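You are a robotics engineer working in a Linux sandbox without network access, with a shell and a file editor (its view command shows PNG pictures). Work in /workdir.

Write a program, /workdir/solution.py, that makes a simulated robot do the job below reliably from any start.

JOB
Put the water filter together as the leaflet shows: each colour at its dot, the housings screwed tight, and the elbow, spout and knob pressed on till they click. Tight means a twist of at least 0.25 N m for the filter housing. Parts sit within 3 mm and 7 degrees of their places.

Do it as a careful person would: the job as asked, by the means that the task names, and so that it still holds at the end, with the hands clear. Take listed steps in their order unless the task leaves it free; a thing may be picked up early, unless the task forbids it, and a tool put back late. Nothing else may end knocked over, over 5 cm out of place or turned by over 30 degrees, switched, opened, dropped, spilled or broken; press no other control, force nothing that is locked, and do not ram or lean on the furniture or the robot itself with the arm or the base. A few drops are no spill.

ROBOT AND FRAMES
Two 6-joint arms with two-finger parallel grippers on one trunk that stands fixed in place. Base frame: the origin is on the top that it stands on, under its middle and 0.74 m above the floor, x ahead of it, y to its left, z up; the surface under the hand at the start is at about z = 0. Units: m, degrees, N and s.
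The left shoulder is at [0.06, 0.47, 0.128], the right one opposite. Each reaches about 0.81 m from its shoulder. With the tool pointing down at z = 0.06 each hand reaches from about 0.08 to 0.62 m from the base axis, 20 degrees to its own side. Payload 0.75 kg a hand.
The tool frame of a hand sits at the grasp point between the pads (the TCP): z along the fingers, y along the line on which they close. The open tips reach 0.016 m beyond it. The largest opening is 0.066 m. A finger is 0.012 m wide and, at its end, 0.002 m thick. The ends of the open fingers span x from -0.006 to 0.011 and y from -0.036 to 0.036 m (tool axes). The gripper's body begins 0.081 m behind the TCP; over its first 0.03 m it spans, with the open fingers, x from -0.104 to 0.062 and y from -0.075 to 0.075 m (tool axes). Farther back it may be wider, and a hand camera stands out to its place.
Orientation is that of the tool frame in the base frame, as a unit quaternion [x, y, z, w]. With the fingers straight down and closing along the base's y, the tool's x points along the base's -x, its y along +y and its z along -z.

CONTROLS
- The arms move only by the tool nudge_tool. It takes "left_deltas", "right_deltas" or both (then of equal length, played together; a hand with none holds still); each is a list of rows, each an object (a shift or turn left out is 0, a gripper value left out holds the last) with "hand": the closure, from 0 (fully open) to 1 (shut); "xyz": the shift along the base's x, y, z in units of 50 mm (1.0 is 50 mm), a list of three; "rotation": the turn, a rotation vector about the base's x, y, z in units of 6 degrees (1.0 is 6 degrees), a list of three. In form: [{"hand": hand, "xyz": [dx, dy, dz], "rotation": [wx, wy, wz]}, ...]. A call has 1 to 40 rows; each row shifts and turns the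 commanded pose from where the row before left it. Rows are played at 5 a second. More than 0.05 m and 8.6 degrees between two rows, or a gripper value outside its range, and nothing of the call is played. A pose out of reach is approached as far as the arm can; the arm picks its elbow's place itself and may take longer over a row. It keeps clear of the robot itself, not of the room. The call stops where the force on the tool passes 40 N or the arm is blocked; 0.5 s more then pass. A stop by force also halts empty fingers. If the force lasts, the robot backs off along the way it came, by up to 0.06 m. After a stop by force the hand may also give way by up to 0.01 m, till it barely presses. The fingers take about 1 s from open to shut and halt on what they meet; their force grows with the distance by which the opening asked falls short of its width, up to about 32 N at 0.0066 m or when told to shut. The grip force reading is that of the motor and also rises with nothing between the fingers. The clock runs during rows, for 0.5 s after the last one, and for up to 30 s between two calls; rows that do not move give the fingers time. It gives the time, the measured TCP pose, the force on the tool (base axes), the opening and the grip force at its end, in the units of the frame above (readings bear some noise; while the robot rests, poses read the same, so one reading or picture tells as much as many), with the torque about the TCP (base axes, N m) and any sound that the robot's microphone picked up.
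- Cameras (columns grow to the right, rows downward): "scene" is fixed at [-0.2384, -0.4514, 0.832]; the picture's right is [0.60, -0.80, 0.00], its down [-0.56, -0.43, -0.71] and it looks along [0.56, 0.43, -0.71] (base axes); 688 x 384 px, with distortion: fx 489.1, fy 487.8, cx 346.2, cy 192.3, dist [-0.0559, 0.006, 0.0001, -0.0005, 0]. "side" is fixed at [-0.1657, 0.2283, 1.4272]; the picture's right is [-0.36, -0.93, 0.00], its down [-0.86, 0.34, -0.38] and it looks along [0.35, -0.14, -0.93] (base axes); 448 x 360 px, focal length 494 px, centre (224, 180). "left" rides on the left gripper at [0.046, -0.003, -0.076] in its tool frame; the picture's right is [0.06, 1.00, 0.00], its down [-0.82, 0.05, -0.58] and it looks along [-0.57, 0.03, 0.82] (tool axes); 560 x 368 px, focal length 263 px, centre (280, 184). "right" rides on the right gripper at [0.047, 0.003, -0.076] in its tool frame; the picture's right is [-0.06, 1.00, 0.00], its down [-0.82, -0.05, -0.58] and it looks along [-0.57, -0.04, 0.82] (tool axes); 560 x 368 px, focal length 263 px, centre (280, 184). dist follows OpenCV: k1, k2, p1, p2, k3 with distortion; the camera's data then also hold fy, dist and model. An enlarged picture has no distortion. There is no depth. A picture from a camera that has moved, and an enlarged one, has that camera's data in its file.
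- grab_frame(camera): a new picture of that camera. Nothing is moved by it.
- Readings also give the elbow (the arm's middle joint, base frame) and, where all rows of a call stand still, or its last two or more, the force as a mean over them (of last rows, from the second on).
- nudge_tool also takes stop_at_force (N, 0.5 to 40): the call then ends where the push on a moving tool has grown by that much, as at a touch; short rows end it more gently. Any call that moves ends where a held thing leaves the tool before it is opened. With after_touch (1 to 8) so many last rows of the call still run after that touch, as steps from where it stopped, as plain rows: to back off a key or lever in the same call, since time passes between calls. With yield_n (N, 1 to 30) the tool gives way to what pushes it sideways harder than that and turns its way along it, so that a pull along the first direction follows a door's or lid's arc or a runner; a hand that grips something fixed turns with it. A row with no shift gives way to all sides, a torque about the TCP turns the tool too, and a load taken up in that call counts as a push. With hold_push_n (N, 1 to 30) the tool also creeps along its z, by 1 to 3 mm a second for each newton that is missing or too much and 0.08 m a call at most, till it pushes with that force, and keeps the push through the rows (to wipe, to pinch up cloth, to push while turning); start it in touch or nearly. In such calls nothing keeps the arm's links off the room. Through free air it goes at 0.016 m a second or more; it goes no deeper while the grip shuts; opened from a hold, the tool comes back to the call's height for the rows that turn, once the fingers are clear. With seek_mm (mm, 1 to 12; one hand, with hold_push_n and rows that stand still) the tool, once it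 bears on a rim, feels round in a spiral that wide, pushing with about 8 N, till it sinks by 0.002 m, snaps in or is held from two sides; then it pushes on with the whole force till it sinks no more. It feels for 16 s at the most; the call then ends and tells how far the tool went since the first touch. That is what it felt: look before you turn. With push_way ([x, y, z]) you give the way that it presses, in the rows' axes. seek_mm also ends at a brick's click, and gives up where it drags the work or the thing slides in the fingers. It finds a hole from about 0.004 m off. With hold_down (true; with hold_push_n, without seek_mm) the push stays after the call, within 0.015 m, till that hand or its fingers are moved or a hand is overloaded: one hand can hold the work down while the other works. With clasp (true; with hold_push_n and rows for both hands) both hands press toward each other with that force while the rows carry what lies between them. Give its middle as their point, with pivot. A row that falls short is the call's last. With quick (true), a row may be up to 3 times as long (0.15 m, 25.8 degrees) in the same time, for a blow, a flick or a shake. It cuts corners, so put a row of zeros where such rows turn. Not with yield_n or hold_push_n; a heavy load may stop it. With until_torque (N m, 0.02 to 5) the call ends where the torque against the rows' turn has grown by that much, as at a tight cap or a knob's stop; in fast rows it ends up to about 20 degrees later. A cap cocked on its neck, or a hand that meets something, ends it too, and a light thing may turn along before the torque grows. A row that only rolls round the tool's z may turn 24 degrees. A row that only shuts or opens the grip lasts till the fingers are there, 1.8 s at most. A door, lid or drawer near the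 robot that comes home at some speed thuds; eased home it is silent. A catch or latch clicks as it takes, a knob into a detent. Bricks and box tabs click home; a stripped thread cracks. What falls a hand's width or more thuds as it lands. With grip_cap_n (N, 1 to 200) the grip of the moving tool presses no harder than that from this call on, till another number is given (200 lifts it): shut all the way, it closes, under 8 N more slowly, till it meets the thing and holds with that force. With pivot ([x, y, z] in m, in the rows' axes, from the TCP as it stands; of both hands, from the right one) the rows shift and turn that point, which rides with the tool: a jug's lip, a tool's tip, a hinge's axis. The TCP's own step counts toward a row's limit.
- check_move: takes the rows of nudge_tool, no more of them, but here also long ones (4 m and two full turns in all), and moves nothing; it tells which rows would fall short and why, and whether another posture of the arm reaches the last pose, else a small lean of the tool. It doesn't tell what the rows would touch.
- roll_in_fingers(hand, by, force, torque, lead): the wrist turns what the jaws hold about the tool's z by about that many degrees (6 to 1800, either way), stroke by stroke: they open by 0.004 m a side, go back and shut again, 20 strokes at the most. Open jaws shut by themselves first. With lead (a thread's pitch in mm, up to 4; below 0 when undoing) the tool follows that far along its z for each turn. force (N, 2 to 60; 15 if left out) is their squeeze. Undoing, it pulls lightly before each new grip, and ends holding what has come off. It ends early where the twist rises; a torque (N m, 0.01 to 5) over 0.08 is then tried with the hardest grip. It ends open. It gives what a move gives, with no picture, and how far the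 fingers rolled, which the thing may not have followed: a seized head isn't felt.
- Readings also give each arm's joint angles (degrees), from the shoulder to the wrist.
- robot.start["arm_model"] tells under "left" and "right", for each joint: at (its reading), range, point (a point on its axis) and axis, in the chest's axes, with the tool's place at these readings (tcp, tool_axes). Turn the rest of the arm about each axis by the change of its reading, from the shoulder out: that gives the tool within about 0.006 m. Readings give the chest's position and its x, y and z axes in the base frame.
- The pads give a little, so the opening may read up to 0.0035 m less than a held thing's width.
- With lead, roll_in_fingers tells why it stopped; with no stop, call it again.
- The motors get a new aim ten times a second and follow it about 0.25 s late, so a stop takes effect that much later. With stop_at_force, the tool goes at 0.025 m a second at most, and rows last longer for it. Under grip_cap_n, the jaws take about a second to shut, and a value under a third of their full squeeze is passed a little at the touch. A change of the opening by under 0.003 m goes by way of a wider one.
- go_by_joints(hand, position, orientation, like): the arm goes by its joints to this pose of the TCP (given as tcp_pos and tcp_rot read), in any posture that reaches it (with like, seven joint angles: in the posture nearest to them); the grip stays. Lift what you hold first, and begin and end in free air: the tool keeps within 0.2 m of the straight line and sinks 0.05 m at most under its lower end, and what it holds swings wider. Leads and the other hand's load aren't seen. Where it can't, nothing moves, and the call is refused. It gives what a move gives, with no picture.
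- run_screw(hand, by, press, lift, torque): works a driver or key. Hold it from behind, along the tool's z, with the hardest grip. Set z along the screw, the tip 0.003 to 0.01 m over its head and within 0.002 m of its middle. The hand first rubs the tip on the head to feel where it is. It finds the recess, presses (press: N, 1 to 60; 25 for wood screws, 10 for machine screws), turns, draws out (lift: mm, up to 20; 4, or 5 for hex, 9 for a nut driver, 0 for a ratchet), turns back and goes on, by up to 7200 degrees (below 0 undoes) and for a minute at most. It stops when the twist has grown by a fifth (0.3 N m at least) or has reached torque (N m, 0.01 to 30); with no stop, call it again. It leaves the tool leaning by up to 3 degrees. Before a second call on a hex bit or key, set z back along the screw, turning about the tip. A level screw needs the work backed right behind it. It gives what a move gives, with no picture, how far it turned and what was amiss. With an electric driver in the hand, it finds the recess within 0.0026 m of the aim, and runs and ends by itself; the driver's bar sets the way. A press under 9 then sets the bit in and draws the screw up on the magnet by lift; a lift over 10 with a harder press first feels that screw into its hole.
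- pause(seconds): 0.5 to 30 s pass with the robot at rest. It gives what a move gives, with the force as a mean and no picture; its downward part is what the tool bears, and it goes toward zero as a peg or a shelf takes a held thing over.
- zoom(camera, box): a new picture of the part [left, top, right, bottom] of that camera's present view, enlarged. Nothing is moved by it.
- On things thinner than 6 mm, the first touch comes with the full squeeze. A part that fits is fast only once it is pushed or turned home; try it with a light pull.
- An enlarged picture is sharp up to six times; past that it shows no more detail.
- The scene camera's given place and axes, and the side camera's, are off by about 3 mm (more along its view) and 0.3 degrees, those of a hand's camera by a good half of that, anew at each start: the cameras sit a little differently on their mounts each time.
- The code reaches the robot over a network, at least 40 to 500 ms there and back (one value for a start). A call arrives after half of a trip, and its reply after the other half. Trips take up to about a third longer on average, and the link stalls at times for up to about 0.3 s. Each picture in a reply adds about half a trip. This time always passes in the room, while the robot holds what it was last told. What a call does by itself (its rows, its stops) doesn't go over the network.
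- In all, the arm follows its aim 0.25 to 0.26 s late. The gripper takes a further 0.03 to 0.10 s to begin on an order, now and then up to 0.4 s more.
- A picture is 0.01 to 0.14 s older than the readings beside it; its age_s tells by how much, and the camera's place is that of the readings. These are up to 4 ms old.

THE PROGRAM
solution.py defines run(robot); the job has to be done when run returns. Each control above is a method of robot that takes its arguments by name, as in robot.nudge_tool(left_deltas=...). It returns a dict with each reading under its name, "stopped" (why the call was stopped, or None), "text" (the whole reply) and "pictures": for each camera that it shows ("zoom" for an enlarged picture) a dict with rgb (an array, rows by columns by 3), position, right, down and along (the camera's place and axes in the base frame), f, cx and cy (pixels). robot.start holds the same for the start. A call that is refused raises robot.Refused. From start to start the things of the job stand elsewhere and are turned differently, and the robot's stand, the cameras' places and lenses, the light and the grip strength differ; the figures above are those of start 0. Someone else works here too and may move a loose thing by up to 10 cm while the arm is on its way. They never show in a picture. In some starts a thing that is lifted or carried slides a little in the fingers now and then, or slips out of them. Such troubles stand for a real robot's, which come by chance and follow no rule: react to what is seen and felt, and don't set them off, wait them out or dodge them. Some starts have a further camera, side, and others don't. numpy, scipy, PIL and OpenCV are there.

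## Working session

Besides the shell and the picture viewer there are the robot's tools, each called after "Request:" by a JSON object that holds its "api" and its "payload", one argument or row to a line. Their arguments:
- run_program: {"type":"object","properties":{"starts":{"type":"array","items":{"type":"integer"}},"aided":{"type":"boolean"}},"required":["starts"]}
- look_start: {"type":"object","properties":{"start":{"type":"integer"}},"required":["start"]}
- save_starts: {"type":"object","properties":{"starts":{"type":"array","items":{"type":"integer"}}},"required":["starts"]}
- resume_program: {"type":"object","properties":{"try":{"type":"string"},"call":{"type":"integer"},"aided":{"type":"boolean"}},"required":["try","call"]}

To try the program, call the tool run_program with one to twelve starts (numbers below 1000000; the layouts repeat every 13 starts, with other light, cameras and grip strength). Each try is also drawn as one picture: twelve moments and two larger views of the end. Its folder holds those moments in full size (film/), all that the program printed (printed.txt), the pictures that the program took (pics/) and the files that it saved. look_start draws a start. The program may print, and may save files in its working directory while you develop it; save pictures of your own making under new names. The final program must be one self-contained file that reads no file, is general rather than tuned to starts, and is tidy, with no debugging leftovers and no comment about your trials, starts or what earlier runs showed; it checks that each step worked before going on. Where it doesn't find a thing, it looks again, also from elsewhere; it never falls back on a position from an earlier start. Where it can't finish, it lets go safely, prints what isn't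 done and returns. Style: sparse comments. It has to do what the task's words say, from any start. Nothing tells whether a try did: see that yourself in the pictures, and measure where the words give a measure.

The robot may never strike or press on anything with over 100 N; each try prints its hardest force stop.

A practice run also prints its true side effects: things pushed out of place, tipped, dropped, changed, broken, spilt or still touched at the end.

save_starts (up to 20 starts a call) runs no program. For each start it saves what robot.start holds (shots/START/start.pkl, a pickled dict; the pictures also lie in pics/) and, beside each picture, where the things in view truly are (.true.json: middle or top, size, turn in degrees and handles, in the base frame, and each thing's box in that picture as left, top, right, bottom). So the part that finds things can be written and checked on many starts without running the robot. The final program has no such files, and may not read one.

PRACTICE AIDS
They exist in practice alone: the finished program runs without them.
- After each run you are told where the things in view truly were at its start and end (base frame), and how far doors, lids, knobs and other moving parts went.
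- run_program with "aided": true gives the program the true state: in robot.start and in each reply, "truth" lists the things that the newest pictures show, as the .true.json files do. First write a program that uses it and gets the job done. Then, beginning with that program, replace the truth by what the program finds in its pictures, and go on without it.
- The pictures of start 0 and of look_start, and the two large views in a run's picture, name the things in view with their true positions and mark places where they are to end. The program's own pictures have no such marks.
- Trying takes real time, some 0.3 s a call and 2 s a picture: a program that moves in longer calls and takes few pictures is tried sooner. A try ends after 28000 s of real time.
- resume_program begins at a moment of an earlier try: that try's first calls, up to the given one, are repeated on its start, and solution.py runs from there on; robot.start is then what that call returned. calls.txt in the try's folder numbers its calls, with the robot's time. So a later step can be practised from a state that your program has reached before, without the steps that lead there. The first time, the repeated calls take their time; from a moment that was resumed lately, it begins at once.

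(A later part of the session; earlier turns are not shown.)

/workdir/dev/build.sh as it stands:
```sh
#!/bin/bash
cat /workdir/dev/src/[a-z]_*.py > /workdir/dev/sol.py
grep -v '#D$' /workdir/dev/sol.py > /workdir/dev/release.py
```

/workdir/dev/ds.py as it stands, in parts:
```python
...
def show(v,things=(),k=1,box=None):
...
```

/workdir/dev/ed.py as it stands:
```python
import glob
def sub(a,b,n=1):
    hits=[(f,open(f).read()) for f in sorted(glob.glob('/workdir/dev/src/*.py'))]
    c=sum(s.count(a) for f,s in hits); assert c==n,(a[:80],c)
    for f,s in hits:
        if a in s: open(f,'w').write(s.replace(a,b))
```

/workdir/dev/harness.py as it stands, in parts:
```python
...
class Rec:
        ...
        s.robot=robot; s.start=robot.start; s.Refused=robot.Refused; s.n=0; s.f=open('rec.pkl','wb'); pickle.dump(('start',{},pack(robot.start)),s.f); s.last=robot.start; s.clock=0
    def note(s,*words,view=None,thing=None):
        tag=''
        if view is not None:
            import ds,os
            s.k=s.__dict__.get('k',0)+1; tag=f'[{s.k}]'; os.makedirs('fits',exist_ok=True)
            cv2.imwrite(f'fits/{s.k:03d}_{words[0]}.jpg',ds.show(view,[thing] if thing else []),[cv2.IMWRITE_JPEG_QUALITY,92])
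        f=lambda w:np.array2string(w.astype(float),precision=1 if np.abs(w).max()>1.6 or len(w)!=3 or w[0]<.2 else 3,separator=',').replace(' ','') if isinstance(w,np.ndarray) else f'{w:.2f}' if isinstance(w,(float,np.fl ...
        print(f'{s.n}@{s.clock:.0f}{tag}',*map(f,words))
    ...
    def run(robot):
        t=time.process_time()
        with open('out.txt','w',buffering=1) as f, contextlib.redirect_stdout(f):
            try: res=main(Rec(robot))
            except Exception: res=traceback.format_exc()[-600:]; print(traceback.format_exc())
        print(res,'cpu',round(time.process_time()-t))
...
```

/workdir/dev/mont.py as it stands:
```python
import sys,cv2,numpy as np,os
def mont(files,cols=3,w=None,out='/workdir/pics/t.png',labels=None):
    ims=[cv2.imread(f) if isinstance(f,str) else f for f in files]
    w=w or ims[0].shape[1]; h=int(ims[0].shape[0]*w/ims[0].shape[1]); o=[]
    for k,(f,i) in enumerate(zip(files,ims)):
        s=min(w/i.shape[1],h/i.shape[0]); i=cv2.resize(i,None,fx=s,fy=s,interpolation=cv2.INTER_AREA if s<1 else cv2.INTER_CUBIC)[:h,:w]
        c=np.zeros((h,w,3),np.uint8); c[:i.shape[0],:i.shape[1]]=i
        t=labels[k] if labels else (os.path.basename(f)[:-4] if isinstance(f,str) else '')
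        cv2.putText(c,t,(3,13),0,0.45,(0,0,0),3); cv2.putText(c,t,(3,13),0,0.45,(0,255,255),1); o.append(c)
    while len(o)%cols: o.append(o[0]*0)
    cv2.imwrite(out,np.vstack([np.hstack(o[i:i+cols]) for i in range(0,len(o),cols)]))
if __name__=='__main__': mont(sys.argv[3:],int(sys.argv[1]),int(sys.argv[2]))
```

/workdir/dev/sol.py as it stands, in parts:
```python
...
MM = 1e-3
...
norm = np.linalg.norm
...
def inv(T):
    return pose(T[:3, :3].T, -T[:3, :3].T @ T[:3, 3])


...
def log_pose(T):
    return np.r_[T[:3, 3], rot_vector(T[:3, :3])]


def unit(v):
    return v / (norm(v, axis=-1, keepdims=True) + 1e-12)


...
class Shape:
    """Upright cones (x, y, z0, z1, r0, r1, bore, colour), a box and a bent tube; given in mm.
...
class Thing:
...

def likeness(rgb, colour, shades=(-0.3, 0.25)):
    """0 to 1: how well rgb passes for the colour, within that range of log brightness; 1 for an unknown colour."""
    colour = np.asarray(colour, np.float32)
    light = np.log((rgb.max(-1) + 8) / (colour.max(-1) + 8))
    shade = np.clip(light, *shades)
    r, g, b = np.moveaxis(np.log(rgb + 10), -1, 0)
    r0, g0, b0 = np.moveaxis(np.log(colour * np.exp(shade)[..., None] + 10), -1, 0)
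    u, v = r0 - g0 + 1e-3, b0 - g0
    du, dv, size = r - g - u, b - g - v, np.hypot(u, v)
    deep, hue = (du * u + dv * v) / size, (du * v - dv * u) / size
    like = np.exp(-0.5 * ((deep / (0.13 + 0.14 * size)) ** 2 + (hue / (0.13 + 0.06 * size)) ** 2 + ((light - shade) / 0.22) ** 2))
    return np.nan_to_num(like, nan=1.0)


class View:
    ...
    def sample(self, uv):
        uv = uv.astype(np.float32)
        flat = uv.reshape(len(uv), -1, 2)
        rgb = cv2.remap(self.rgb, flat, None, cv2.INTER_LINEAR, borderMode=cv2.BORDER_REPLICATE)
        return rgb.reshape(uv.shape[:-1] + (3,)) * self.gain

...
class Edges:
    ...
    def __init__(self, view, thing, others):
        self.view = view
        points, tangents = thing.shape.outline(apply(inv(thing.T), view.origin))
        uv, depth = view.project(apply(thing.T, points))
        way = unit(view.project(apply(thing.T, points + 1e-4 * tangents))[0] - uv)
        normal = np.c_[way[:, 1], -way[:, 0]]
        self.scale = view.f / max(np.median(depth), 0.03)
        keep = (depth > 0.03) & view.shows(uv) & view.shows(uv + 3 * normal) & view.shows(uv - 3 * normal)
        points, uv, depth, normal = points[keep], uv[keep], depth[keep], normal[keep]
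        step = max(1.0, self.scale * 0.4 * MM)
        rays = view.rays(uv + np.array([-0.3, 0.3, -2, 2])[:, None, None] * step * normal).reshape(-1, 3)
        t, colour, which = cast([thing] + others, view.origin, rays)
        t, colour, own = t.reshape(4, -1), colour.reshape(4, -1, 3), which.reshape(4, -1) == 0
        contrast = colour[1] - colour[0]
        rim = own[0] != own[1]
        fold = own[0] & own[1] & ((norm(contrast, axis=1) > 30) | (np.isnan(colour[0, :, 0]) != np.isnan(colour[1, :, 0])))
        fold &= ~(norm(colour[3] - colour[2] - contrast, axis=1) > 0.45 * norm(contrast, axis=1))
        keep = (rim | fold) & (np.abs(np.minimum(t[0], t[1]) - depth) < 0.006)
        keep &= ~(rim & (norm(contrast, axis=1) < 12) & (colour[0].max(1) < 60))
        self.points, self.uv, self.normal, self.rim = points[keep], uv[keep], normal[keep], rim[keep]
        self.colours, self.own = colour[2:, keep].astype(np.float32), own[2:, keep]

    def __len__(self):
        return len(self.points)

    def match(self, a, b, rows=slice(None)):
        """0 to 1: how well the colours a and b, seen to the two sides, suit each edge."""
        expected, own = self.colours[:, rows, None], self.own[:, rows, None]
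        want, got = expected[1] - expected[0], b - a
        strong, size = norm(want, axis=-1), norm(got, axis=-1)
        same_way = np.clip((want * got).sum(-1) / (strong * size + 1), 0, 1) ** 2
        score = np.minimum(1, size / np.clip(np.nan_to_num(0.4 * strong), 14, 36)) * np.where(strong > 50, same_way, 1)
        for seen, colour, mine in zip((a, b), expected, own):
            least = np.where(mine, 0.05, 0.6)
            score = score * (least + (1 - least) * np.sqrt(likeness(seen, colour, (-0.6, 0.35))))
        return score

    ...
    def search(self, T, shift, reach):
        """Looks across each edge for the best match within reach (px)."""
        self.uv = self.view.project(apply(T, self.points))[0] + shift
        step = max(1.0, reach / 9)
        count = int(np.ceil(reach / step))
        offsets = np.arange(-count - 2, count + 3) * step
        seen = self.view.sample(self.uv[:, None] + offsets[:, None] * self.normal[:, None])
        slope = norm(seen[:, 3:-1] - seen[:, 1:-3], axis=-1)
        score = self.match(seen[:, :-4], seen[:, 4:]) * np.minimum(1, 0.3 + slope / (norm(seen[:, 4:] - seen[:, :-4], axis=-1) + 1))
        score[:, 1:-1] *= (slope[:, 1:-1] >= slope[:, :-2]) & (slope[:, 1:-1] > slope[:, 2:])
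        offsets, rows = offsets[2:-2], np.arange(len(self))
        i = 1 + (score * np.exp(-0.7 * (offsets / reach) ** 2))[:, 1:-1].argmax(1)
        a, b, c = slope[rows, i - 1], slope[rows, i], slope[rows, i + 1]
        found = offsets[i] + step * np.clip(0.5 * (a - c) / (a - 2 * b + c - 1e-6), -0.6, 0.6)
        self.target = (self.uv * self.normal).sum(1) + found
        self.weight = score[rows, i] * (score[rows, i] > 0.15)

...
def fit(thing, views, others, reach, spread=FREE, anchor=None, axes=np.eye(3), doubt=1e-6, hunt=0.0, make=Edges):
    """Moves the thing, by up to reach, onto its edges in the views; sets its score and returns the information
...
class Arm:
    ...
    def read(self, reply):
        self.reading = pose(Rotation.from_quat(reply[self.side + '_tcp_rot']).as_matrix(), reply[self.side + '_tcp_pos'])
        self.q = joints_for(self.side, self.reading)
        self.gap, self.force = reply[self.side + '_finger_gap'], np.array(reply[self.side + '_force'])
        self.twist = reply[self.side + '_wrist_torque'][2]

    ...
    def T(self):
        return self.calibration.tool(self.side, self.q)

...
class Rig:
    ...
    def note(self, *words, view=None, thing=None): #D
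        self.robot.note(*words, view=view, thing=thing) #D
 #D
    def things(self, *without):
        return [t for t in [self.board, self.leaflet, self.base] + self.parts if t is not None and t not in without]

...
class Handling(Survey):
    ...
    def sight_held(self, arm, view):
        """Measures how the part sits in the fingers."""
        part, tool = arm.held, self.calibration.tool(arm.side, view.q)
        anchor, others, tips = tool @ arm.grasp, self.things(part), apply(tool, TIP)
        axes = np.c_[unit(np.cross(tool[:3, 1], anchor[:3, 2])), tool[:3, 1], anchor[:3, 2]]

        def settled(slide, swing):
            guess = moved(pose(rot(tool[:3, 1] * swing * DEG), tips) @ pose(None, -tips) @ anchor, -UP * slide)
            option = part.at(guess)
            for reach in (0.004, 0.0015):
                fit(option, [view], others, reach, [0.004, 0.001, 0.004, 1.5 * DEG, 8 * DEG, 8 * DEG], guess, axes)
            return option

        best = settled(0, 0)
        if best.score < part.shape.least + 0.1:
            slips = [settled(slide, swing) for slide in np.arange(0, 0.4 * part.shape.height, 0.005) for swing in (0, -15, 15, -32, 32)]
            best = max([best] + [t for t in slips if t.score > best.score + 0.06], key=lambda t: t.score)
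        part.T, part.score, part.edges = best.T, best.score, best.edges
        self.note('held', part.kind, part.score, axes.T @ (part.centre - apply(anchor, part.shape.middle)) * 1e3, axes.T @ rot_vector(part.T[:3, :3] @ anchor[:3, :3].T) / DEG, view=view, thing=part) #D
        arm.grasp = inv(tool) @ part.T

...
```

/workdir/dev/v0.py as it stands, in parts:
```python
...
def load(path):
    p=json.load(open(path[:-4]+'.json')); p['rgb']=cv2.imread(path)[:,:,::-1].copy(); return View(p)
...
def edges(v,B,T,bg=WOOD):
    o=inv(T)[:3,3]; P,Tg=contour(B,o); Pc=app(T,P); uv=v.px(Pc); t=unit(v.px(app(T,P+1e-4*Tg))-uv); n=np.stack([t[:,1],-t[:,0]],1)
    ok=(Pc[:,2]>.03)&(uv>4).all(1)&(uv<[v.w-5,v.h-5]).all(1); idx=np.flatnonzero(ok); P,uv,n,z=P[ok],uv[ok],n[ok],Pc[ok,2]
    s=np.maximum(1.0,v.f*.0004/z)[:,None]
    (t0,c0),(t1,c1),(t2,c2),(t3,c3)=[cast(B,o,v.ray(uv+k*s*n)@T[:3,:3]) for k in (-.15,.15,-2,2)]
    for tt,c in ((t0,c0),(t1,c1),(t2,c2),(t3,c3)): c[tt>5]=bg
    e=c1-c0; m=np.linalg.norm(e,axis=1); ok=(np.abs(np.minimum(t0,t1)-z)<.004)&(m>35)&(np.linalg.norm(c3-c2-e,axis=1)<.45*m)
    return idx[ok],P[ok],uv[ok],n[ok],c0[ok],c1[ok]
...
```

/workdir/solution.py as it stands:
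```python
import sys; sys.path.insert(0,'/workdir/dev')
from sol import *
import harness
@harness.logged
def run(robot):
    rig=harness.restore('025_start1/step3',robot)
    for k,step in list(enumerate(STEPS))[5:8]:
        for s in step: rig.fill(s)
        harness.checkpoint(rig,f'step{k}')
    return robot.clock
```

Request:
{"api": "resume_program", "payload": {
  "try": "025_start1",
  "call": 545
}}

```text
start 1: the program ran to its end; ended at 678 s after 145 calls; force stops 0; side effects: none; picture: runs/034_start1/film.png
truly, at the start (base frame, m): filter base middle [0.405, 0.015, 0.043], turned -90.0 degrees; housing seal middle [0.157, 0.114, 0.003], turned 165.0 degrees; cartridge washer middle [0.493, 0.211, 0.015], turned 81.0 degrees; sediment cartridge middle [0.502, 0.307, 0.043], turned -86.0 degrees; cartridge cap middle [0.122, -0.162, 0.006], turned 111.0 degrees; housing seal middle [0.261, 0.208, 0.015], turned -63.0 degrees; cartridge washer middle [0.416, 0.292, 0.015], turned -12.0 degrees; carbon cartridge middle [0.43, 0.396, 0.043], turned -85.0 degrees; cartridge cap middle [0.346, -0.473, 0.006], turned 174.0 degrees; housing seal middle [0.274, 0.11, 0.015], turned -153.0 degrees; cartridge washer middle [0.102, 0.226, 0.003], turned 176.0 degrees; mineral cartridge middle [0.17, 0.209, 0.031], turned -23.0 degrees; cartridge cap middle [0.529, -0.349, 0.013], turned 129.0 degrees; flow limiter middle [0.202, -0.027, 0.009], turned -26.0 degrees; check valve middle [0.235, -0.239, 0.021], turned -54.0 degrees; filter housing middle [0.45, -0.175, 0.057], turned -90.0 degrees
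truly, at the end (base frame, m): filter base middle [0.405, 0.015, 0.043], turned -90.0 degrees; housing seal middle [0.435, -0.069, 0.041], turned 47.0 degrees; sediment cartridge middle [0.435, 0.1, 0.088], turned -108.0 degrees; cartridge cap middle [0.434, 0.1, 0.118], turned 178.0 degrees; housing seal middle [0.435, 0.101, 0.041], turned -61.0 degrees; carbon cartridge middle [0.435, 0.015, 0.088], turned -120.0 degrees; cartridge cap middle [0.435, -0.069, 0.118], turned -131.0 degrees; housing seal middle [0.436, 0.016, 0.041], turned -152.0 degrees; cartridge washer middle [0.436, -0.07, 0.054], turned -156.0 degrees; mineral cartridge middle [0.435, -0.07, 0.088], turned -69.0 degrees; cartridge cap middle [0.435, 0.015, 0.118], turned -175.0 degrees; flow limiter middle [0.317, 0.28, 0.021], turned 85.0 degrees; check valve middle [0.235, -0.239, 0.021], turned -54.0 degrees; filter housing middle [0.45, -0.175, 0.057], turned -90.0 degrees; filter housing middle [0.388, -0.324, 0.057], turned -89.0 degrees; filter housing middle [0.451, -0.425, 0.045], turned -95.0 degrees
Traceback (most recent call last):
  File "/workdir/dev/harness.py", line 39, in run
    try: res=main(Rec(robot))
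             ~~~~^^^^^^^^^^^^
  File "solution.py", line 8, in run
    for s in step: rig.fill(s)
                   ~~~~~~~~^^^
  File "/workdir/dev/sol.py", line 1877, in fill
    raise Trouble(f'the {kind} could not be set in its place')
sol.Trouble: the flow limiter could not be set in its place
 cpu 10
```

```bash
cd /workdir/runs/034_start1; grep -v ' trim \|  low ' out.txt | cut -c1-200 | head -70; cd ../../dev; python mont.py 3 500 $(ls ../runs/034_start1/fits/*.jpg | head -9)
```

```text
547@525 PLAN flow limiter [-100.,-42.] left True 0.41 0.22 0.00
552@533[1] sight flow limiter 0.30 [0.996,0.548,-0.554] z -0.67 tilt 0.93
555@535[2] sight flow limiter 0.29 [0.2,0.1,-0.1] z -0.72 tilt 1.05
559@538 grip -0.43 [-0.5,1.1,-0.4] [-0.7,0.4,-0.7] gap 12.60
563@542[3] held flow limiter 0.16 [1.4,0.4,3.] [1.1,-37.1,2.8]
563@542[4] base 0.42 7.58 [-0.5,0.4,-0.3] [0.407,0.016,-1.58]
563@542 TROUBLE the left arm cannot reach
567@547[5] held flow limiter 0.12 [0.1,0.3,0.6] [0.1,0.3,-0.]
574@554 PLAN flow limiter [-100.,-42.] left True 0.19 0.89 0.00
578@557[6] sight flow limiter 0.04 [-0.9,-4.3,0.] z 10.64 tilt 1.15
578@557 TROUBLE the flow limiter is not where it was
587@566 found flow limiter 0.47 [332.6,277.8,18.5] 91.78
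587@566 PLAN flow limiter [-100.,-42.] left False 2.13 36.74 52.00
591@571[7] sight flow limiter 0.23 [-1.,0.1,0.2] z 18.13 tilt 86.23
594@573[8] sight flow limiter 0.22 [-0.1,0.1,-0.2] z 17.91 tilt 86.06
594@573 TROUBLE the flow limiter is not where it was
603@583 found flow limiter 0.48 [314.8,277.4,17.9] 88.60
603@583 PLAN flow limiter [-100.,-42.] left False 2.13 37.04 52.00
607@588[9] sight flow limiter 0.21 [-1.1,0.6,-0.2] z 17.73 tilt 86.96
607@588 TROUBLE the flow limiter is not where it was
616@599 found flow limiter 0.47 [314.9,277.4,17.7] 88.91
616@599 PLAN flow limiter [-100.,-42.] left False 2.11 37.29 52.00
620@603[10] sight flow limiter 0.22 [-1.1,-0.,-0.] z 17.66 tilt 86.65
620@603 TROUBLE the flow limiter is not where it was
629@614 found flow limiter 0.48 [314.5,277.5,18.7] 89.13
629@614 PLAN flow limiter [-100.,-42.] left False 2.07 37.45 52.00
633@618[11] sight flow limiter 0.22 [-0.8,0.2,-0.5] z 18.17 tilt 86.43
633@618 TROUBLE the flow limiter is not where it was
642@629 found flow limiter 0.47 [314.9,277.3,17.8] 88.91
642@629 PLAN flow limiter [-100.,-42.] left False 2.12 37.29 52.00
646@633[12] sight flow limiter 0.23 [-1.5,0.8,-0.6] z 17.16 tilt 87.50
649@634[13] sight flow limiter 0.24 [-0.,0.1,-0.1] z 17.07 tilt 87.91
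654@639 grip 0.72 [-0.4,0.1,0.7] [-1.3,-1.,0.] gap 12.50
658@645[14] held flow limiter 0.27 [-0.1,0.1,0.6] [0.1,0.9,-0.]
665@652 PLAN flow limiter [-100.,-42.] left True 0.19 0.90 0.00
669@657[15] sight flow limiter 0.38 [-0.3,-2.4,-0.2] z 11.75 tilt 0.90
672@658[16] sight flow limiter 0.27 [0.2,-0.,-0.6] z 11.16 tilt 0.74
677@663 grip 0.59 [0.52,-1.056,0.6] [0.843,-0.181,0.226] gap 12.80
681@666[17] held flow limiter 0.12 [1.7,0.1,1.2] [0.9,-37.6,2.4]
681@666[18] base 0.43 6.97 [-0.4,0.3,0.] [0.406,0.016,-1.579]
681@666 TROUBLE the left arm cannot reach
685@671[19] held flow limiter 0.24 [-2.3,0.1,0.3] [-0.8,36.7,1.4]
Traceback (most recent call last):
  File "/workdir/dev/harness.py", line 39, in run
    try: res=main(Rec(robot))
             ~~~~^^^^^^^^^^^^
  File "solution.py", line 8, in run
    for s in step: rig.fill(s)
                   ~~~~~~~~^^^
  File "/workdir/dev/sol.py", line 1877, in fill
    raise Trouble(f'the {kind} could not be set in its place')
sol.Trouble: the flow limiter could not be set in its place
```

View /workdir/pics/t.png

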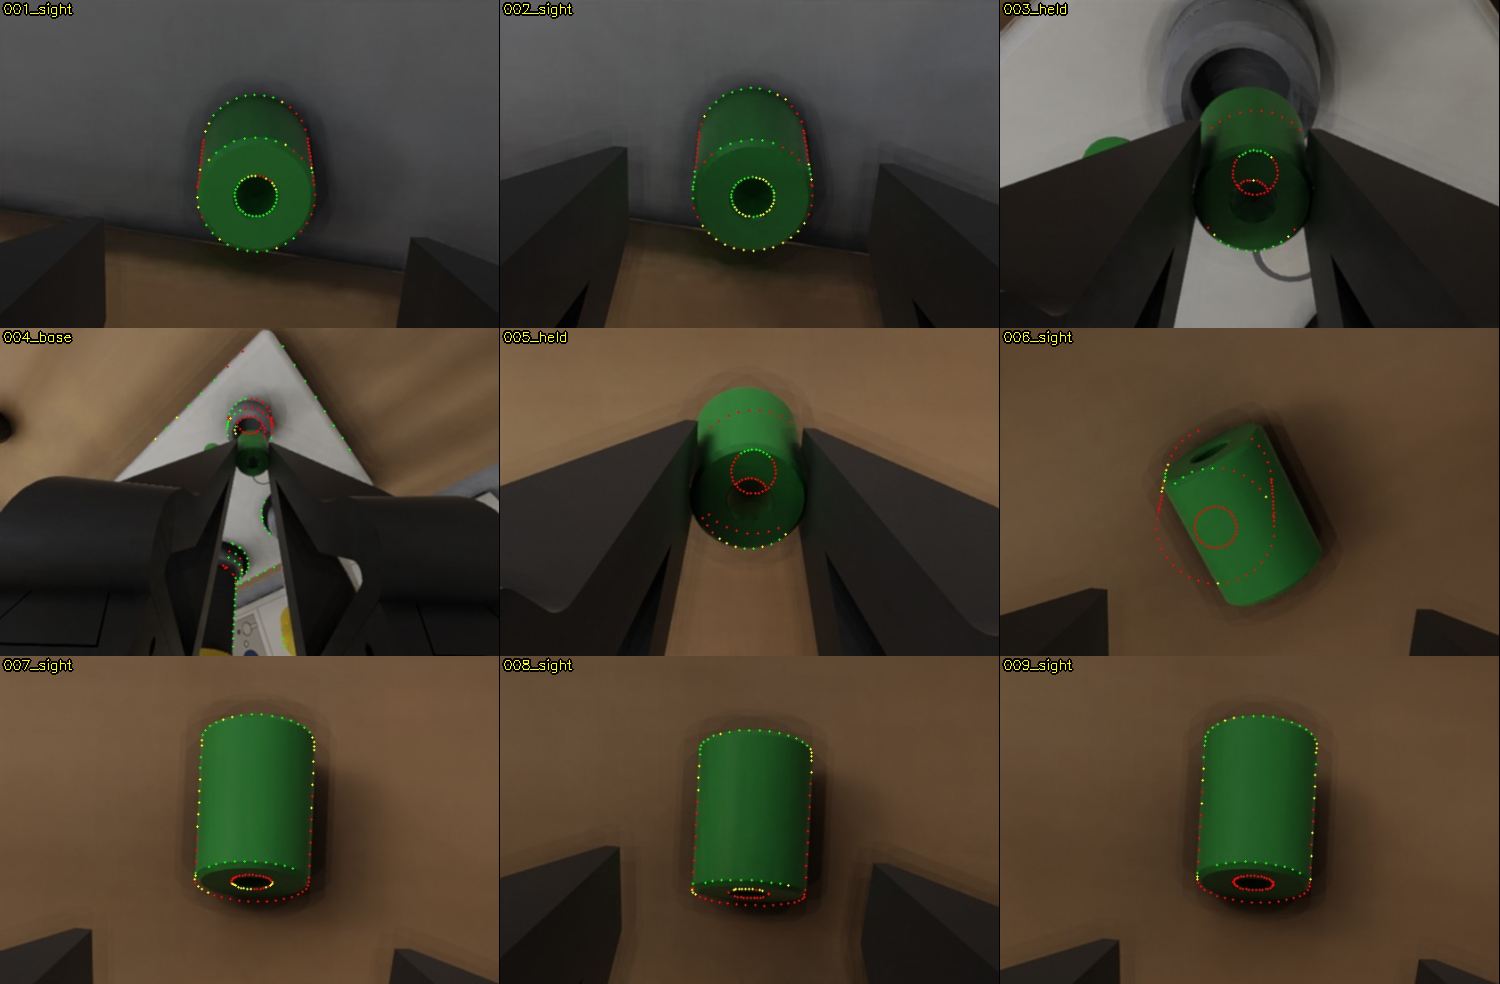

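```bash
cd /workdir/dev; cat replay.py; cat ds.py | head -50; ls ../runs; df -h /workdir | tail -1
```

```text
import sys,os,importlib.util,harness
run=sys.argv[1]; script=sys.argv[2] if len(sys.argv)>2 else '/workdir/solution.py'
os.makedirs('/tmp/replay',exist_ok=True); os.system('rm -rf /tmp/replay/*'); os.chdir('/tmp/replay')
spec=importlib.util.spec_from_file_location('s',script); m=importlib.util.module_from_spec(spec); spec.loader.exec_module(m)
r=harness.Replay(run); r.i=int(os.environ.get("AT",0)); m.run(r)
from sol import *
import pickle, glob, json, time
from mont import mont
np.set_printoptions(suppress=True,linewidth=220,precision=3)
def dataset(s):
    rig,views=pickle.load(open(glob.glob(f'/workdir/runs/00[89]_start{s}/state.pkl')[0],'rb'))
    for t in rig.things(): t.shape=Thing(t.kind,t.T).shape
    for v in views: v.refresh()
    return rig,views
def truth(s):
    out={}
    for f in glob.glob(f'/workdir/shots/{s%13}/pics/*.true.json'):
        for t in json.load(open(f))['things']: out[tuple(t['centre'])]=t
    return list(out.values())
def show(v,things=(),k=1,box=None):
    im=np.clip(v.rgb*v.gain,0,255).astype(np.uint8)[:,:,::-1].copy()
    x0=y0=0
    if box is not None:
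        x0,y0,x1,y1=[int(b) for b in box]; im=cv2.copyMakeBorder(im,400,400,400,400,cv2.BORDER_CONSTANT)[y0+400:y1+400,x0+400:x1+400]
    im=cv2.resize(im,None,fx=k,fy=k,interpolation=cv2.INTER_CUBIC)
    for t in things:
        for e in getattr(t,'edges',[]):
            if e.view is v:
                for u,w,m in zip(e.uv,e.weight,e.miss):
                    cv2.circle(im,tuple(((u-[x0,y0]+.5)*k-.5).round().astype(int).tolist()),1,(0,255,0) if w>.4 and abs(m)<e.blur*1.3 else (0,255,255) if w>0 and abs(m)<e.blur*1.3 else (0,0,255),-1)
    return im
def crop(v,t,size=200,dots=True,grow=1.5):
    uv,z=v.project(t.centre); r=grow*t.shape.reach*v.f/z
    r=min(r,380); uv=np.clip(uv,0,v.size)
    return cv2.resize(show(v,[t] if dots else [],size/(2*r),(uv[0]-r,uv[1]-r,uv[0]+r,uv[1]+r)),(size,size))
002_start1
003_start1
004_start1
004_start10
004_start3
004_start8
005_start1
005_start4
005_start5
006_start1
007_start1
007_start8
008_start0
008_start12
008_start4
009_start1
009_start10
009_start11
009_start2
009_start3
009_start5
009_start6
009_start7
009_start8
009_start9
010_start1
011_start1
012_start1
013_start1
014_start1
015_start1
016_start1
017_start1
018_start1
019_start1
020_start1
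021_start1
022_start1
023_start1
024_start1
025_start1
026_start1
027_start1
028_start1
029_start1
030_start2
030_start7
031_start2
032_start2
033_start1
034_start1
/dev/vda        252G  4.1G   78G   6% /
```

```bash
cd /workdir/dev; cat > e.py <<'EOF'
from ed import sub
sub("self.robot.note(*words, view=view, thing=thing) #D","self.robot.note(*words, view=view, thing=thing, others=self.things()) #D")
s=open('harness.py').read()
s=s.replace("def note(s,*words,view=None,thing=None):","def note(s,*words,view=None,thing=None,others=()):")
s=s.replace("""[cv2.IMWRITE_JPEG_QUALITY,92])
""","""[cv2.IMWRITE_JPEG_QUALITY,88])
            v=copy.copy(view); v.calibration=None; v.maps={}; v.rgb=cv2.imencode('.jpg',v.rgb,[cv2.IMWRITE_JPEG_QUALITY,97])[1]; v.hidden=cv2.imencode('.png',v.hidden)[1]
            lite=lambda t:(t.kind,t.T.copy(),t.shape.given if t.kind=='base' else None,t.score)
            with open('notes.pkl','ab') as g: pickle.dump((s.k,words[0],v,lite(thing),[lite(t) for t in others if t is not thing and not (t.kind==thing.kind=='base')]),g)
""")
s+='''
def notes(run):
    import sol
    def thing(kind,T,given,score):
        t=sol.Thing(kind,T); t.score=score
        if given: t.shape=sol.Shape(given[0],given[1],given[2] or None,sol.PLATE)
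        return t
    with open((run if run.startswith('/') else '/workdir/runs/'+run)+'/notes.pkl','rb') as f:
        while True:
            try: k,tag,v,t,o=pickle.load(f)
            except EOFError: return
            v.rgb=cv2.imdecode(v.rgb,1); v.hidden=cv2.imdecode(v.hidden,0)
            yield k,tag,v,thing(*t),[thing(*x) for x in o]
'''
open('harness.py','w').write(s)
EOF
python e.py && ./build.sh && python replay.py 034_start1 2>&1 | tail -3; cp /tmp/replay/notes.pkl ../runs/034_start1/; ls -la /tmp/replay; 
cat > t20.py <<'EOF'
from ds import *
import harness,sys
ims=[];lab=[]
for k,tag,v,t,o in harness.notes(sys.argv[1]):
    if len(sys.argv)>2 and str(k) not in sys.argv[2].split(','): continue
    s0=t.score; T=t.T
    fit(t,[v],o,0.002,[0.003]*3+[0.1]*3)
    e=t.edges[0] if t.edges else None
    print(k,tag,t.kind,f'{s0:.2f} {t.score:.2f}',e and f'scale {e.scale/1e3:.1f} n {len(e)} blur {e.blur:.1f}',log_pose(inv(T)@t.T)*[1e3,1e3,1e3,57,57,57])
    ims.append(show(v,[t])); lab.append(f'{k} {tag} {t.score:.2f}')
mont(ims[:12],4,400,labels=lab)
EOF
python t20.py 034_start1
```

```text
    raise Trouble(f'the {kind} could not be set in its place')
sol.Trouble: the flow limiter could not be set in its place
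 cpu 8
total 14248
drwxr-xr-x 3 agent agent     4096 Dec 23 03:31 .
drwxrwxrwt 5 root  root      4096 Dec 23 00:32 ..
drwxr-xr-x 2 agent agent     4096 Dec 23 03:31 fits
-rw-r--r-- 1 agent agent   970633 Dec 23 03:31 notes.pkl
-rw-r--r-- 1 agent agent     3995 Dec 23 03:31 out.txt
-rw-r--r-- 1 agent agent 13602471 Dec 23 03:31 rec.pkl
1 sight flow limiter 0.30 0.26 scale 9.0 n 110 blur 4.0 [ 0.019  0.012 -0.007  0.05  -0.087 -0.   ]
2 sight flow limiter 0.29 0.24 scale 9.0 n 109 blur 4.1 [-0.02  -0.014  0.076 -0.027 -0.06   0.002]
3 held flow limiter 0.16 0.16 scale 9.2 n 68 blur 4.1 [0.045 0.071 0.516 0.262 0.227 0.   ]
4 base base 0.42 0.41 scale 1.5 n 126 blur 1.0 [-0.337 -0.24   0.193 -0.63   0.702  0.174]
5 held flow limiter 0.12 0.10 scale 9.1 n 76 blur 4.1 [ 0.034 -0.009  0.182 -0.235 -0.018 -0.001]
6 sight flow limiter 0.04 0.05 scale 9.0 n 105 blur 4.0 [-0.147 -0.035 -0.055 -1.577  0.288 -0.   ]
7 sight flow limiter 0.23 0.20 scale 9.1 n 110 blur 4.1 [ 0.009  0.035  0.013  0.123 -0.066  0.   ]
8 sight flow limiter 0.22 0.20 scale 9.0 n 95 blur 4.0 [ 0.502  0.062 -0.297 -0.094  0.886  0.018]
9 sight flow limiter 0.21 0.19 scale 9.0 n 110 blur 4.0 [ 0.304  0.038 -0.112  0.062 -0.025  0.003]
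10 sight flow limiter 0.22 0.18 scale 9.0 n 110 blur 4.1 [ 0.177  0.022 -0.092 -0.036  0.087 -0.008]
11 sight flow limiter 0.22 0.19 scale 9.0 n 111 blur 4.1 [-0.054  0.041  0.093  0.037 -0.332  0.003]
12 sight flow limiter 0.23 0.22 scale 9.0 n 108 blur 4.0 [ 0.336  0.048 -0.173  0.092  0.187  0.002]
13 sight flow limiter 0.24 0.26 scale 9.0 n 83 blur 4.0 [ 0.476  0.058 -0.315  0.087  1.07  -0.003]
14 held flow limiter 0.27 0.24 scale 8.9 n 43 blur 4.0 [ 0.558  0.028 -0.387 -0.005  1.747  0.002]
15 sight flow limiter 0.38 0.35 scale 9.0 n 110 blur 4.0 [ 0.2    0.187  0.145  0.473 -0.744 -0.03 ]
16 sight flow limiter 0.27 0.25 scale 9.0 n 110 blur 4.1 [-0.006 -0.165 -0.107 -0.468  0.093  0.004]
17 held flow limiter 0.12 0.11 scale 9.0 n 67 blur 4.0 [ 0.274  0.024  0.147  0.191 -0.981 -0.   ]
18 base base 0.43 0.45 scale 1.4 n 125 blur 1.0 [-0.534 -0.179  0.117 -0.772  1.099  0.19 ]
19 held flow limiter 0.24 0.22 scale 9.1 n 64 blur 4.1 [-0.043  0.157  0.582 -0.305 -0.13  -0.   ]
```

```bash
cd /workdir/dev; cat > e.py <<'EOF'
from ed import sub
sub('''        self.colours, self.own = colour[2:, keep].astype(np.float32), own[2:, keep]
''','''        self.colours, self.own = colour[2:, keep].astype(np.float32), own[2:, keep]
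        self.gain, self.shades = 1.0, (-0.6, 0.35)
        if len(self) > 7 and np.median(depth) < 0.17:  # in the hand's own shadow
            seen = view.sample(self.uv + np.array([-3, 3])[:, None, None] * step * self.normal).max(-1)
            expected = np.nan_to_num(self.colours.max(-1), nan=100)
            self.gain, self.shades = np.clip(np.percentile(expected, 75) / (np.percentile(seen, 75) + 1), 1, 2), (-0.9, 0.35)
''')
sub('''        expected, own = self.colours[:, rows, None], self.own[:, rows, None]
''','''        expected, own, a, b = self.colours[:, rows, None], self.own[:, rows, None], a * self.gain, b * self.gain
''')
sub("likeness(seen, colour, (-0.6, 0.35))","likeness(seen, colour, self.shades)")
sub("        step = max(1.0, reach / 9)\n","        step = max(1.0, reach / 9, 0.25 * MM * self.scale)\n")
EOF
python e.py && ./build.sh && python t20.py 034_start1
```

```text
1 sight flow limiter 0.30 0.34 scale 9.0 n 110 blur 4.0 [-0.034  0.04  -0.201  0.077  0.264 -0.003]
2 sight flow limiter 0.29 0.38 scale 9.0 n 110 blur 4.1 [-0.171  0.06  -0.     0.158  0.491  0.   ]
3 held flow limiter 0.16 0.25 scale 9.2 n 68 blur 4.1 [0.076 0.118 0.723 0.871 0.304 0.001]
4 base base 0.42 0.41 scale 1.5 n 126 blur 1.0 [-0.337 -0.24   0.193 -0.63   0.702  0.174]
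5 held flow limiter 0.12 0.16 scale 9.1 n 76 blur 4.1 [ 0.159 -0.21   0.498 -0.58  -0.118  0.001]
6 sight flow limiter 0.04 0.06 scale 9.0 n 105 blur 4.0 [-0.084 -0.108 -0.139 -2.116  0.186 -0.007]
7 sight flow limiter 0.23 0.41 scale 9.0 n 111 blur 4.0 [ 1.041  0.067 -0.7    0.16   1.353 -0.006]
8 sight flow limiter 0.22 0.37 scale 9.0 n 95 blur 4.0 [-0.111 -0.003  0.114  0.155 -0.375 -0.076]
9 sight flow limiter 0.21 0.36 scale 9.0 n 110 blur 4.0 [ 0.521  0.027 -0.324  0.19   0.537  0.002]
10 sight flow limiter 0.22 0.41 scale 9.0 n 109 blur 4.0 [ 0.681  0.037 -0.464  0.155  0.923  0.002]
11 sight flow limiter 0.22 0.41 scale 8.9 n 110 blur 4.0 [ 1.081  0.074 -0.705  0.144  1.209 -0.009]
12 sight flow limiter 0.23 0.39 scale 9.0 n 110 blur 4.0 [ 0.142  0.031 -0.075  0.209  0.155 -0.003]
13 sight flow limiter 0.24 0.36 scale 9.1 n 98 blur 4.1 [-0.312 -0.007  0.219  0.405 -0.683  0.021]
14 held flow limiter 0.27 0.48 scale 9.0 n 46 blur 4.0 [ 0.226  0.003 -0.032 -0.057 -0.65   0.001]
15 sight flow limiter 0.38 0.35 scale 9.0 n 111 blur 4.0 [-0.012 -0.158 -0.12  -0.44   0.081  0.014]
16 sight flow limiter 0.27 0.37 scale 9.0 n 110 blur 4.1 [-0.076 -0.05   0.049 -0.309  0.195  0.002]
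17 held flow limiter 0.12 0.24 scale 9.0 n 67 blur 4.1 [-0.1   -0.059  0.305  0.047  0.232 -0.002]
18 base base 0.43 0.45 scale 1.4 n 125 blur 1.0 [-0.534 -0.179  0.117 -0.772  1.099  0.19 ]
19 held flow limiter 0.24 0.38 scale 9.0 n 64 blur 4.1 [ 0.06  -0.147 -0.528  0.294 -0.148  0.002]
```

View /workdir/pics/t.png

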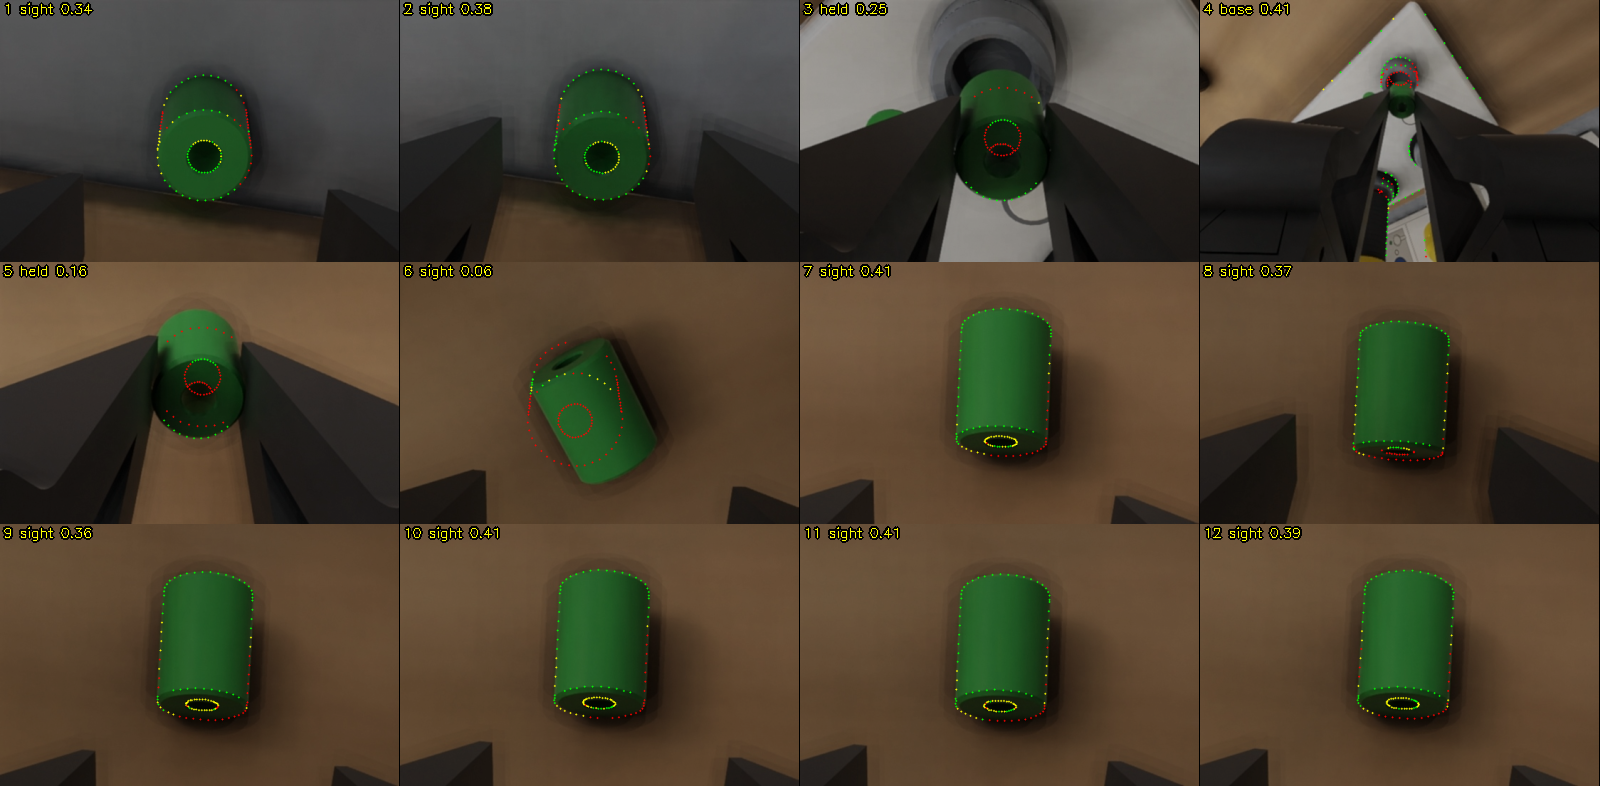

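```bash
cd /workdir/dev; cat > t21.py <<'EOF'
from ds import *
import harness,sys
for k,tag,v,t,o in harness.notes(sys.argv[1]):
    if str(k) not in sys.argv[2].split(','): continue
    fit(t,[v],o,0.002,[0.003]*3+[0.1]*3)
    e=t.edges[0]; print(k,'gain',e.gain,v.gain)
    for i in range(0,len(e),int(sys.argv[3])):
        u=e.uv[i]+e.normal[i]*e.miss[i]*0
        a,b=v.sample(np.array([u-4.5*e.normal[i],u+4.5*e.normal[i]]))*e.gain
        print(i,u.round(),e.own[:,i]*1,'exp',e.colours[0,i].round(),e.colours[1,i].round(),'got',a.round(),b.round(),f'w {e.weight[i]:.2f} miss {e.miss[i]:.1f} like {likeness(a,e.colours[0,i],e.shades):.2f} {likeness(b,e.colours[1,i],e.shades):.2f}')
EOF
python t21.py 034_start1 1,7 6
```

```text
1 gain 1.6133442 [0.675 0.672 0.668]
0 [228. 159.] [0 1] exp [120. 120. 122.] [35. 85. 36.] got [74. 78. 79.] [ 72. 111.  71.] w 0.00 miss -4.1 like 0.94 0.18
6 [224. 184.] [0 1] exp [120. 120. 122.] [ 55. 133.  56.] got [79. 85. 83.] [ 70. 129.  72.] w 0.28 miss 4.1 like 0.89 0.50
12 [346. 158.] [1 0] exp [35. 85. 36.] [120. 120. 122.] got [59. 81. 57.] [38. 40. 41.] w 0.00 miss 4.4 like 0.08 0.89
18 [349. 184.] [1 0] exp [ 55. 133.  56.] [120. 120. 122.] got [50. 96. 55.] [34. 36. 36.] w 0.44 miss -3.8 like 0.52 0.64
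24 [345. 154.] [0 1] exp [120. 120. 122.] [35. 85. 36.] got [47. 48. 48.] [58. 79. 58.] w 0.00 miss -4.6 like 0.99 0.06
30 [306. 108.] [0 1] exp [120. 120. 122.] [35. 85. 36.] got [87. 88. 90.] [35. 63. 37.] w 0.69 miss 0.1 like 0.99 0.46
36 [247. 121.] [0 1] exp [120. 120. 122.] [35. 84. 36.] got [82. 86. 88.] [45. 93. 48.] w 0.72 miss 0.3 like 0.94 0.75
42 [283. 242.] [1 1] exp [ 55. 133.  56.] [19. 47. 20.] got [ 41. 125.  50.] [10. 47. 15.] w 0.43 miss -0.4 like 0.76 0.22
48 [305. 234.] [1 1] exp [ 55. 133.  56.] [19. 47. 20.] got [ 47. 131.  55.] [15. 64. 19.] w 0.48 miss -0.6 like 0.87 0.24
54 [309. 211.] [1 1] exp [ 55. 133.  56.] [19. 47. 20.] got [ 48. 131.  53.] [ 9. 44. 12.] w 0.40 miss -0.4 like 0.91 0.15
60 [290. 197.] [1 1] exp [ 55. 133.  56.] [19. 47. 20.] got [ 50. 135.  55.] [ 5. 36.  8.] w 0.28 miss 0.2 like 0.93 0.07
66 [268. 205.] [1 1] exp [ 55. 133.  56.] [19. 47. 20.] got [ 48. 135.  55.] [ 9. 38. 10.] w 0.50 miss -0.5 like 0.86 0.26
72 [265. 228.] [1 1] exp [ 55. 133.  56.] [19. 47. 20.] got [ 52. 130.  54.] [12. 46. 14.] w 0.53 miss -2.4 like 0.99 0.43
78 [277. 281.] [0 1] exp [82. 63. 45.] [ 55. 133.  56.] got [39. 34. 18.] [ 49. 125.  51.] w 0.66 miss 0.9 like 0.45 0.98
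84 [337. 258.] [0 1] exp [120. 120. 122.] [ 55. 133.  56.] got [54. 51. 54.] [ 48. 126.  54.] w 0.00 miss 2.2 like 0.89 0.95
90 [337. 176.] [1 1] exp [35. 85. 36.] [ 55. 133.  56.] got [57. 87. 59.] [ 38. 115.  46.] w 0.00 miss -1.4 like 0.14 0.76
96 [273. 155.] [1 1] exp [35. 85. 36.] [ 55. 133.  56.] got [ 49. 107.  56.] [ 56. 145.  70.] w 0.75 miss 0.1 like 0.76 0.79
102 [221. 210.] [0 1] exp [120. 120. 122.] [ 55. 133.  56.] got [73. 75. 75.] [ 53. 142.  58.] w 0.23 miss 0.1 like 0.98 0.95
108 [247. 268.] [0 1] exp [82. 63. 45.] [ 55. 133.  56.] got [58. 54. 39.] [ 49. 129.  50.] w 0.82 miss 0.3 like 0.60 0.93
7 gain 1.5367304 [0.688 0.673 0.668]
0 [226.  98.] [0 1] exp [128.  99.  70.] [ 46. 112.  47.] got [135. 103.  72.] [ 70. 157.  66.] w 0.71 miss -0.7 like 1.00 0.96
6 [222. 176.] [0 1] exp [128.  99.  70.] [ 46. 112.  47.] got [113.  84.  58.] [ 62. 143.  58.] w 0.53 miss -0.4 like 0.97 0.97
12 [352. 104.] [1 0] exp [ 44. 106.  45.] [128.  99.  70.] got [41. 74. 32.] [127.  96.  68.] w 0.70 miss 0.6 like 0.60 0.99
18 [348. 182.] [1 0] exp [ 44. 106.  45.] [128.  99.  70.] got [38. 75. 33.] [29. 22. 11.] w 0.00 miss -5.8 like 0.80 0.12
24 [352. 100.] [0 1] exp [128.  99.  70.] [ 44. 106.  45.] got [127.  97.  66.] [41. 75. 33.] w 0.72 miss -0.9 like 0.97 0.63
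30 [326.  72.] [0 1] exp [128.  99.  70.] [ 52. 125.  52.] got [125.  94.  67.] [ 43. 114.  44.] w 0.96 miss 1.0 like 0.99 0.95
36 [260.  68.] [0 1] exp [128.  99.  70.] [ 54. 130.  55.] got [135. 102.  72.] [ 73. 169.  80.] w 0.73 miss -0.2 like 0.99 0.91
42 [227.  92.] [0 1] exp [128.  99.  70.] [ 46. 112.  47.] got [144. 112.  78.] [ 67. 155.  66.] w 0.87 miss -0.4 like 1.00 0.99
48 [298. 258.] [1 1] exp [36. 87. 37.] [19. 47. 20.] got [31. 44. 19.] [ 4. 12.  1.] w 0.34 miss 0.7 like 0.24 0.42
54 [303. 251.] [1 1] exp [36. 87. 37.] [19. 47. 20.] got [39. 53. 24.] [ 8. 20.  3.] w 0.23 miss 0.7 like 0.14 0.28
60 [287. 245.] [1 1] exp [36. 87. 37.] [19. 47. 20.] got [38. 56. 25.] [ 6. 12.  0.] w 0.22 miss 3.3 like 0.24 0.10
66 [265. 246.] [1 1] exp [36. 87. 37.] [19. 47. 20.] got [41. 56. 26.] [ 8. 19.  3.] w 0.33 miss 3.1 like 0.15 0.31
72 [260. 253.] [1 1] exp [36. 87. 37.] [19. 47. 20.] got [42. 54. 25.] [17. 28.  7.] w 0.16 miss 0.2 like 0.09 0.19
78 [277. 259.] [1 1] exp [36. 87. 37.] [19. 47. 20.] got [33. 45. 22.] [ 4. 12.  3.] w 0.41 miss 0.6 like 0.20 0.86
84 [326. 268.] [0 1] exp [128.  99.  70.] [36. 87. 37.] got [36. 25. 14.] [34. 47. 21.] w 0.00 miss -4.6 like 0.48 0.17
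90 [327. 238.] [1 1] exp [ 48. 116.  49.] [36. 87. 37.] got [39. 95. 38.] [33. 66. 28.] w 0.93 miss -1.6 like 0.98 0.82
96 [263. 230.] [1 1] exp [ 54. 132.  55.] [36. 87. 37.] got [ 69. 164.  74.] [ 50. 121.  44.] w 0.89 miss 0.3 like 0.97 0.87
102 [219. 248.] [0 1] exp [128.  99.  70.] [36. 87. 37.] got [120.  86.  60.] [ 61. 100.  47.] w 0.51 miss 1.0 like 0.92 0.40
108 [249. 267.] [0 1] exp [128.  99.  70.] [36. 87. 37.] got [77. 57. 40.] [38. 48. 24.] w 0.34 miss 0.6 like 0.97 0.10
```

```bash
cd /workdir/dev; cat > e.py <<'EOF'
from ed import sub
sub('''        self.gain, self.shades = 1.0, (-0.6, 0.35)
        if len(self) > 7 and np.median(depth) < 0.17:  # in the hand's own shadow
''','''        self.gain, self.shades, self.shaded = 1.0, (-0.6, 0.35), len(self) > 7 and np.median(depth) < 0.17
        if self.shaded:  # by the hand itself
''')
sub('''            score = score * (least + (1 - least) * np.sqrt(likeness(seen, colour, self.shades)))
        return score
''','''            score = score * (least + (1 - least) * np.sqrt(likeness(seen, colour, self.shades)))
        if self.shaded:
            (a, b), (a0, b0) = tint(np.array([a, b])), tint(expected)
            right = [np.where(mine, (norm(c0, axis=-1) > 0.45) * np.clip(((c * unit(c0)).sum(-1) - 0.6 * norm(c, axis=-1)) / 0.08, 0, 1), 1)
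                     for c, c0, mine in zip((a, b), (a0, b0), own)]
            change = ((b - a) * unit(b0 - a0)).sum(-1) / (0.35 * norm(b0 - a0, axis=-1) + 0.05)
            change = np.where(norm(b0 - a0, axis=-1) > 0.4, change, size / 30 * own.all(0))
            score = np.fmax(score, np.clip(change, 0, 1) * right[0] * right[1])
        return score
''')
sub('''def likeness(rgb, colour,''','''def tint(rgb):
    light = np.log(rgb + 10)
    return light - light.mean(-1, keepdims=True)


def likeness(rgb, colour,''')
EOF
python e.py && ./build.sh && python t20.py 034_start1
```

```text
1 sight flow limiter 0.30 0.92 scale 9.0 n 109 blur 4.0 [-0.134 -0.013  0.196 -0.056  0.13  -0.001]
2 sight flow limiter 0.29 0.90 scale 9.1 n 109 blur 4.1 [-0.231 -0.06   0.297 -0.106  0.281 -0.01 ]
3 held flow limiter 0.16 0.40 scale 9.1 n 67 blur 4.1 [-0.018  0.267 -0.438  1.578 -0.22   0.003]
4 base base 0.42 0.41 scale 1.5 n 126 blur 1.0 [-0.337 -0.24   0.193 -0.63   0.702  0.174]
5 held flow limiter 0.12 0.40 scale 9.1 n 76 blur 4.1 [ 0.072  0.039  0.125 -0.413 -0.168  0.001]
6 sight flow limiter 0.04 0.16 scale 9.0 n 114 blur 4.1 [ 1.277 -0.383 -0.141 -3.915 -4.073  0.002]
7 sight flow limiter 0.23 0.87 scale 9.0 n 109 blur 4.0 [ 1.109  0.061 -0.797  0.063  1.766 -0.043]
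8 sight flow limiter 0.22 0.69 scale 8.9 n 84 blur 4.0 [ 0.786  0.015 -0.524  0.096  1.914 -0.003]
9 sight flow limiter 0.21 0.86 scale 9.0 n 108 blur 4.0 [ 0.631  0.012 -0.447  0.243  0.998 -0.016]
10 sight flow limiter 0.22 0.86 scale 9.0 n 108 blur 4.0 [ 0.745  0.022 -0.548  0.061  1.275 -0.012]
11 sight flow limiter 0.22 0.88 scale 8.9 n 107 blur 4.0 [ 1.165  0.048 -0.796 -0.156  1.514  0.015]
12 sight flow limiter 0.23 0.87 scale 9.0 n 108 blur 4.0 [ 0.167  0.001 -0.14   0.191  0.527  0.003]
13 sight flow limiter 0.24 0.63 scale 9.0 n 95 blur 4.1 [ 0.083 -0.012 -0.053  0.453  0.281 -0.036]
14 held flow limiter 0.27 0.79 scale 9.1 n 44 blur 4.1 [-1.679 -0.077  0.313 -0.179  2.84   0.186]
15 sight flow limiter 0.38 0.76 scale 9.0 n 110 blur 4.0 [-0.155 -0.35   0.044 -1.276  0.584  0.003]
16 sight flow limiter 0.27 0.71 scale 9.0 n 110 blur 4.1 [-0.24  -0.162  0.229 -0.943  0.702 -0.   ]
17 held flow limiter 0.12 0.45 scale 9.2 n 69 blur 4.2 [ 0.273 -0.297  2.917  1.368 -0.532  0.004]
18 base base 0.43 0.45 scale 1.4 n 125 blur 1.0 [-0.534 -0.179  0.117 -0.772  1.099  0.19 ]
19 held flow limiter 0.24 0.62 scale 9.0 n 64 blur 4.1 [ 0.077 -0.17  -0.635  0.393 -0.244  0.01 ]
```

```bash
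cd /workdir/dev; cat > e.py <<'EOF'
from ed import sub
sub('''        if best.score < part.shape.least + 0.1:
''','''        if best.score < max(0.5, 0.8 * part.score):
''')
sub("t.score > best.score + 0.06]","t.score > best.score + 0.1]")
EOF
python e.py && ./build.sh && echo ok
```

```text
ok
```

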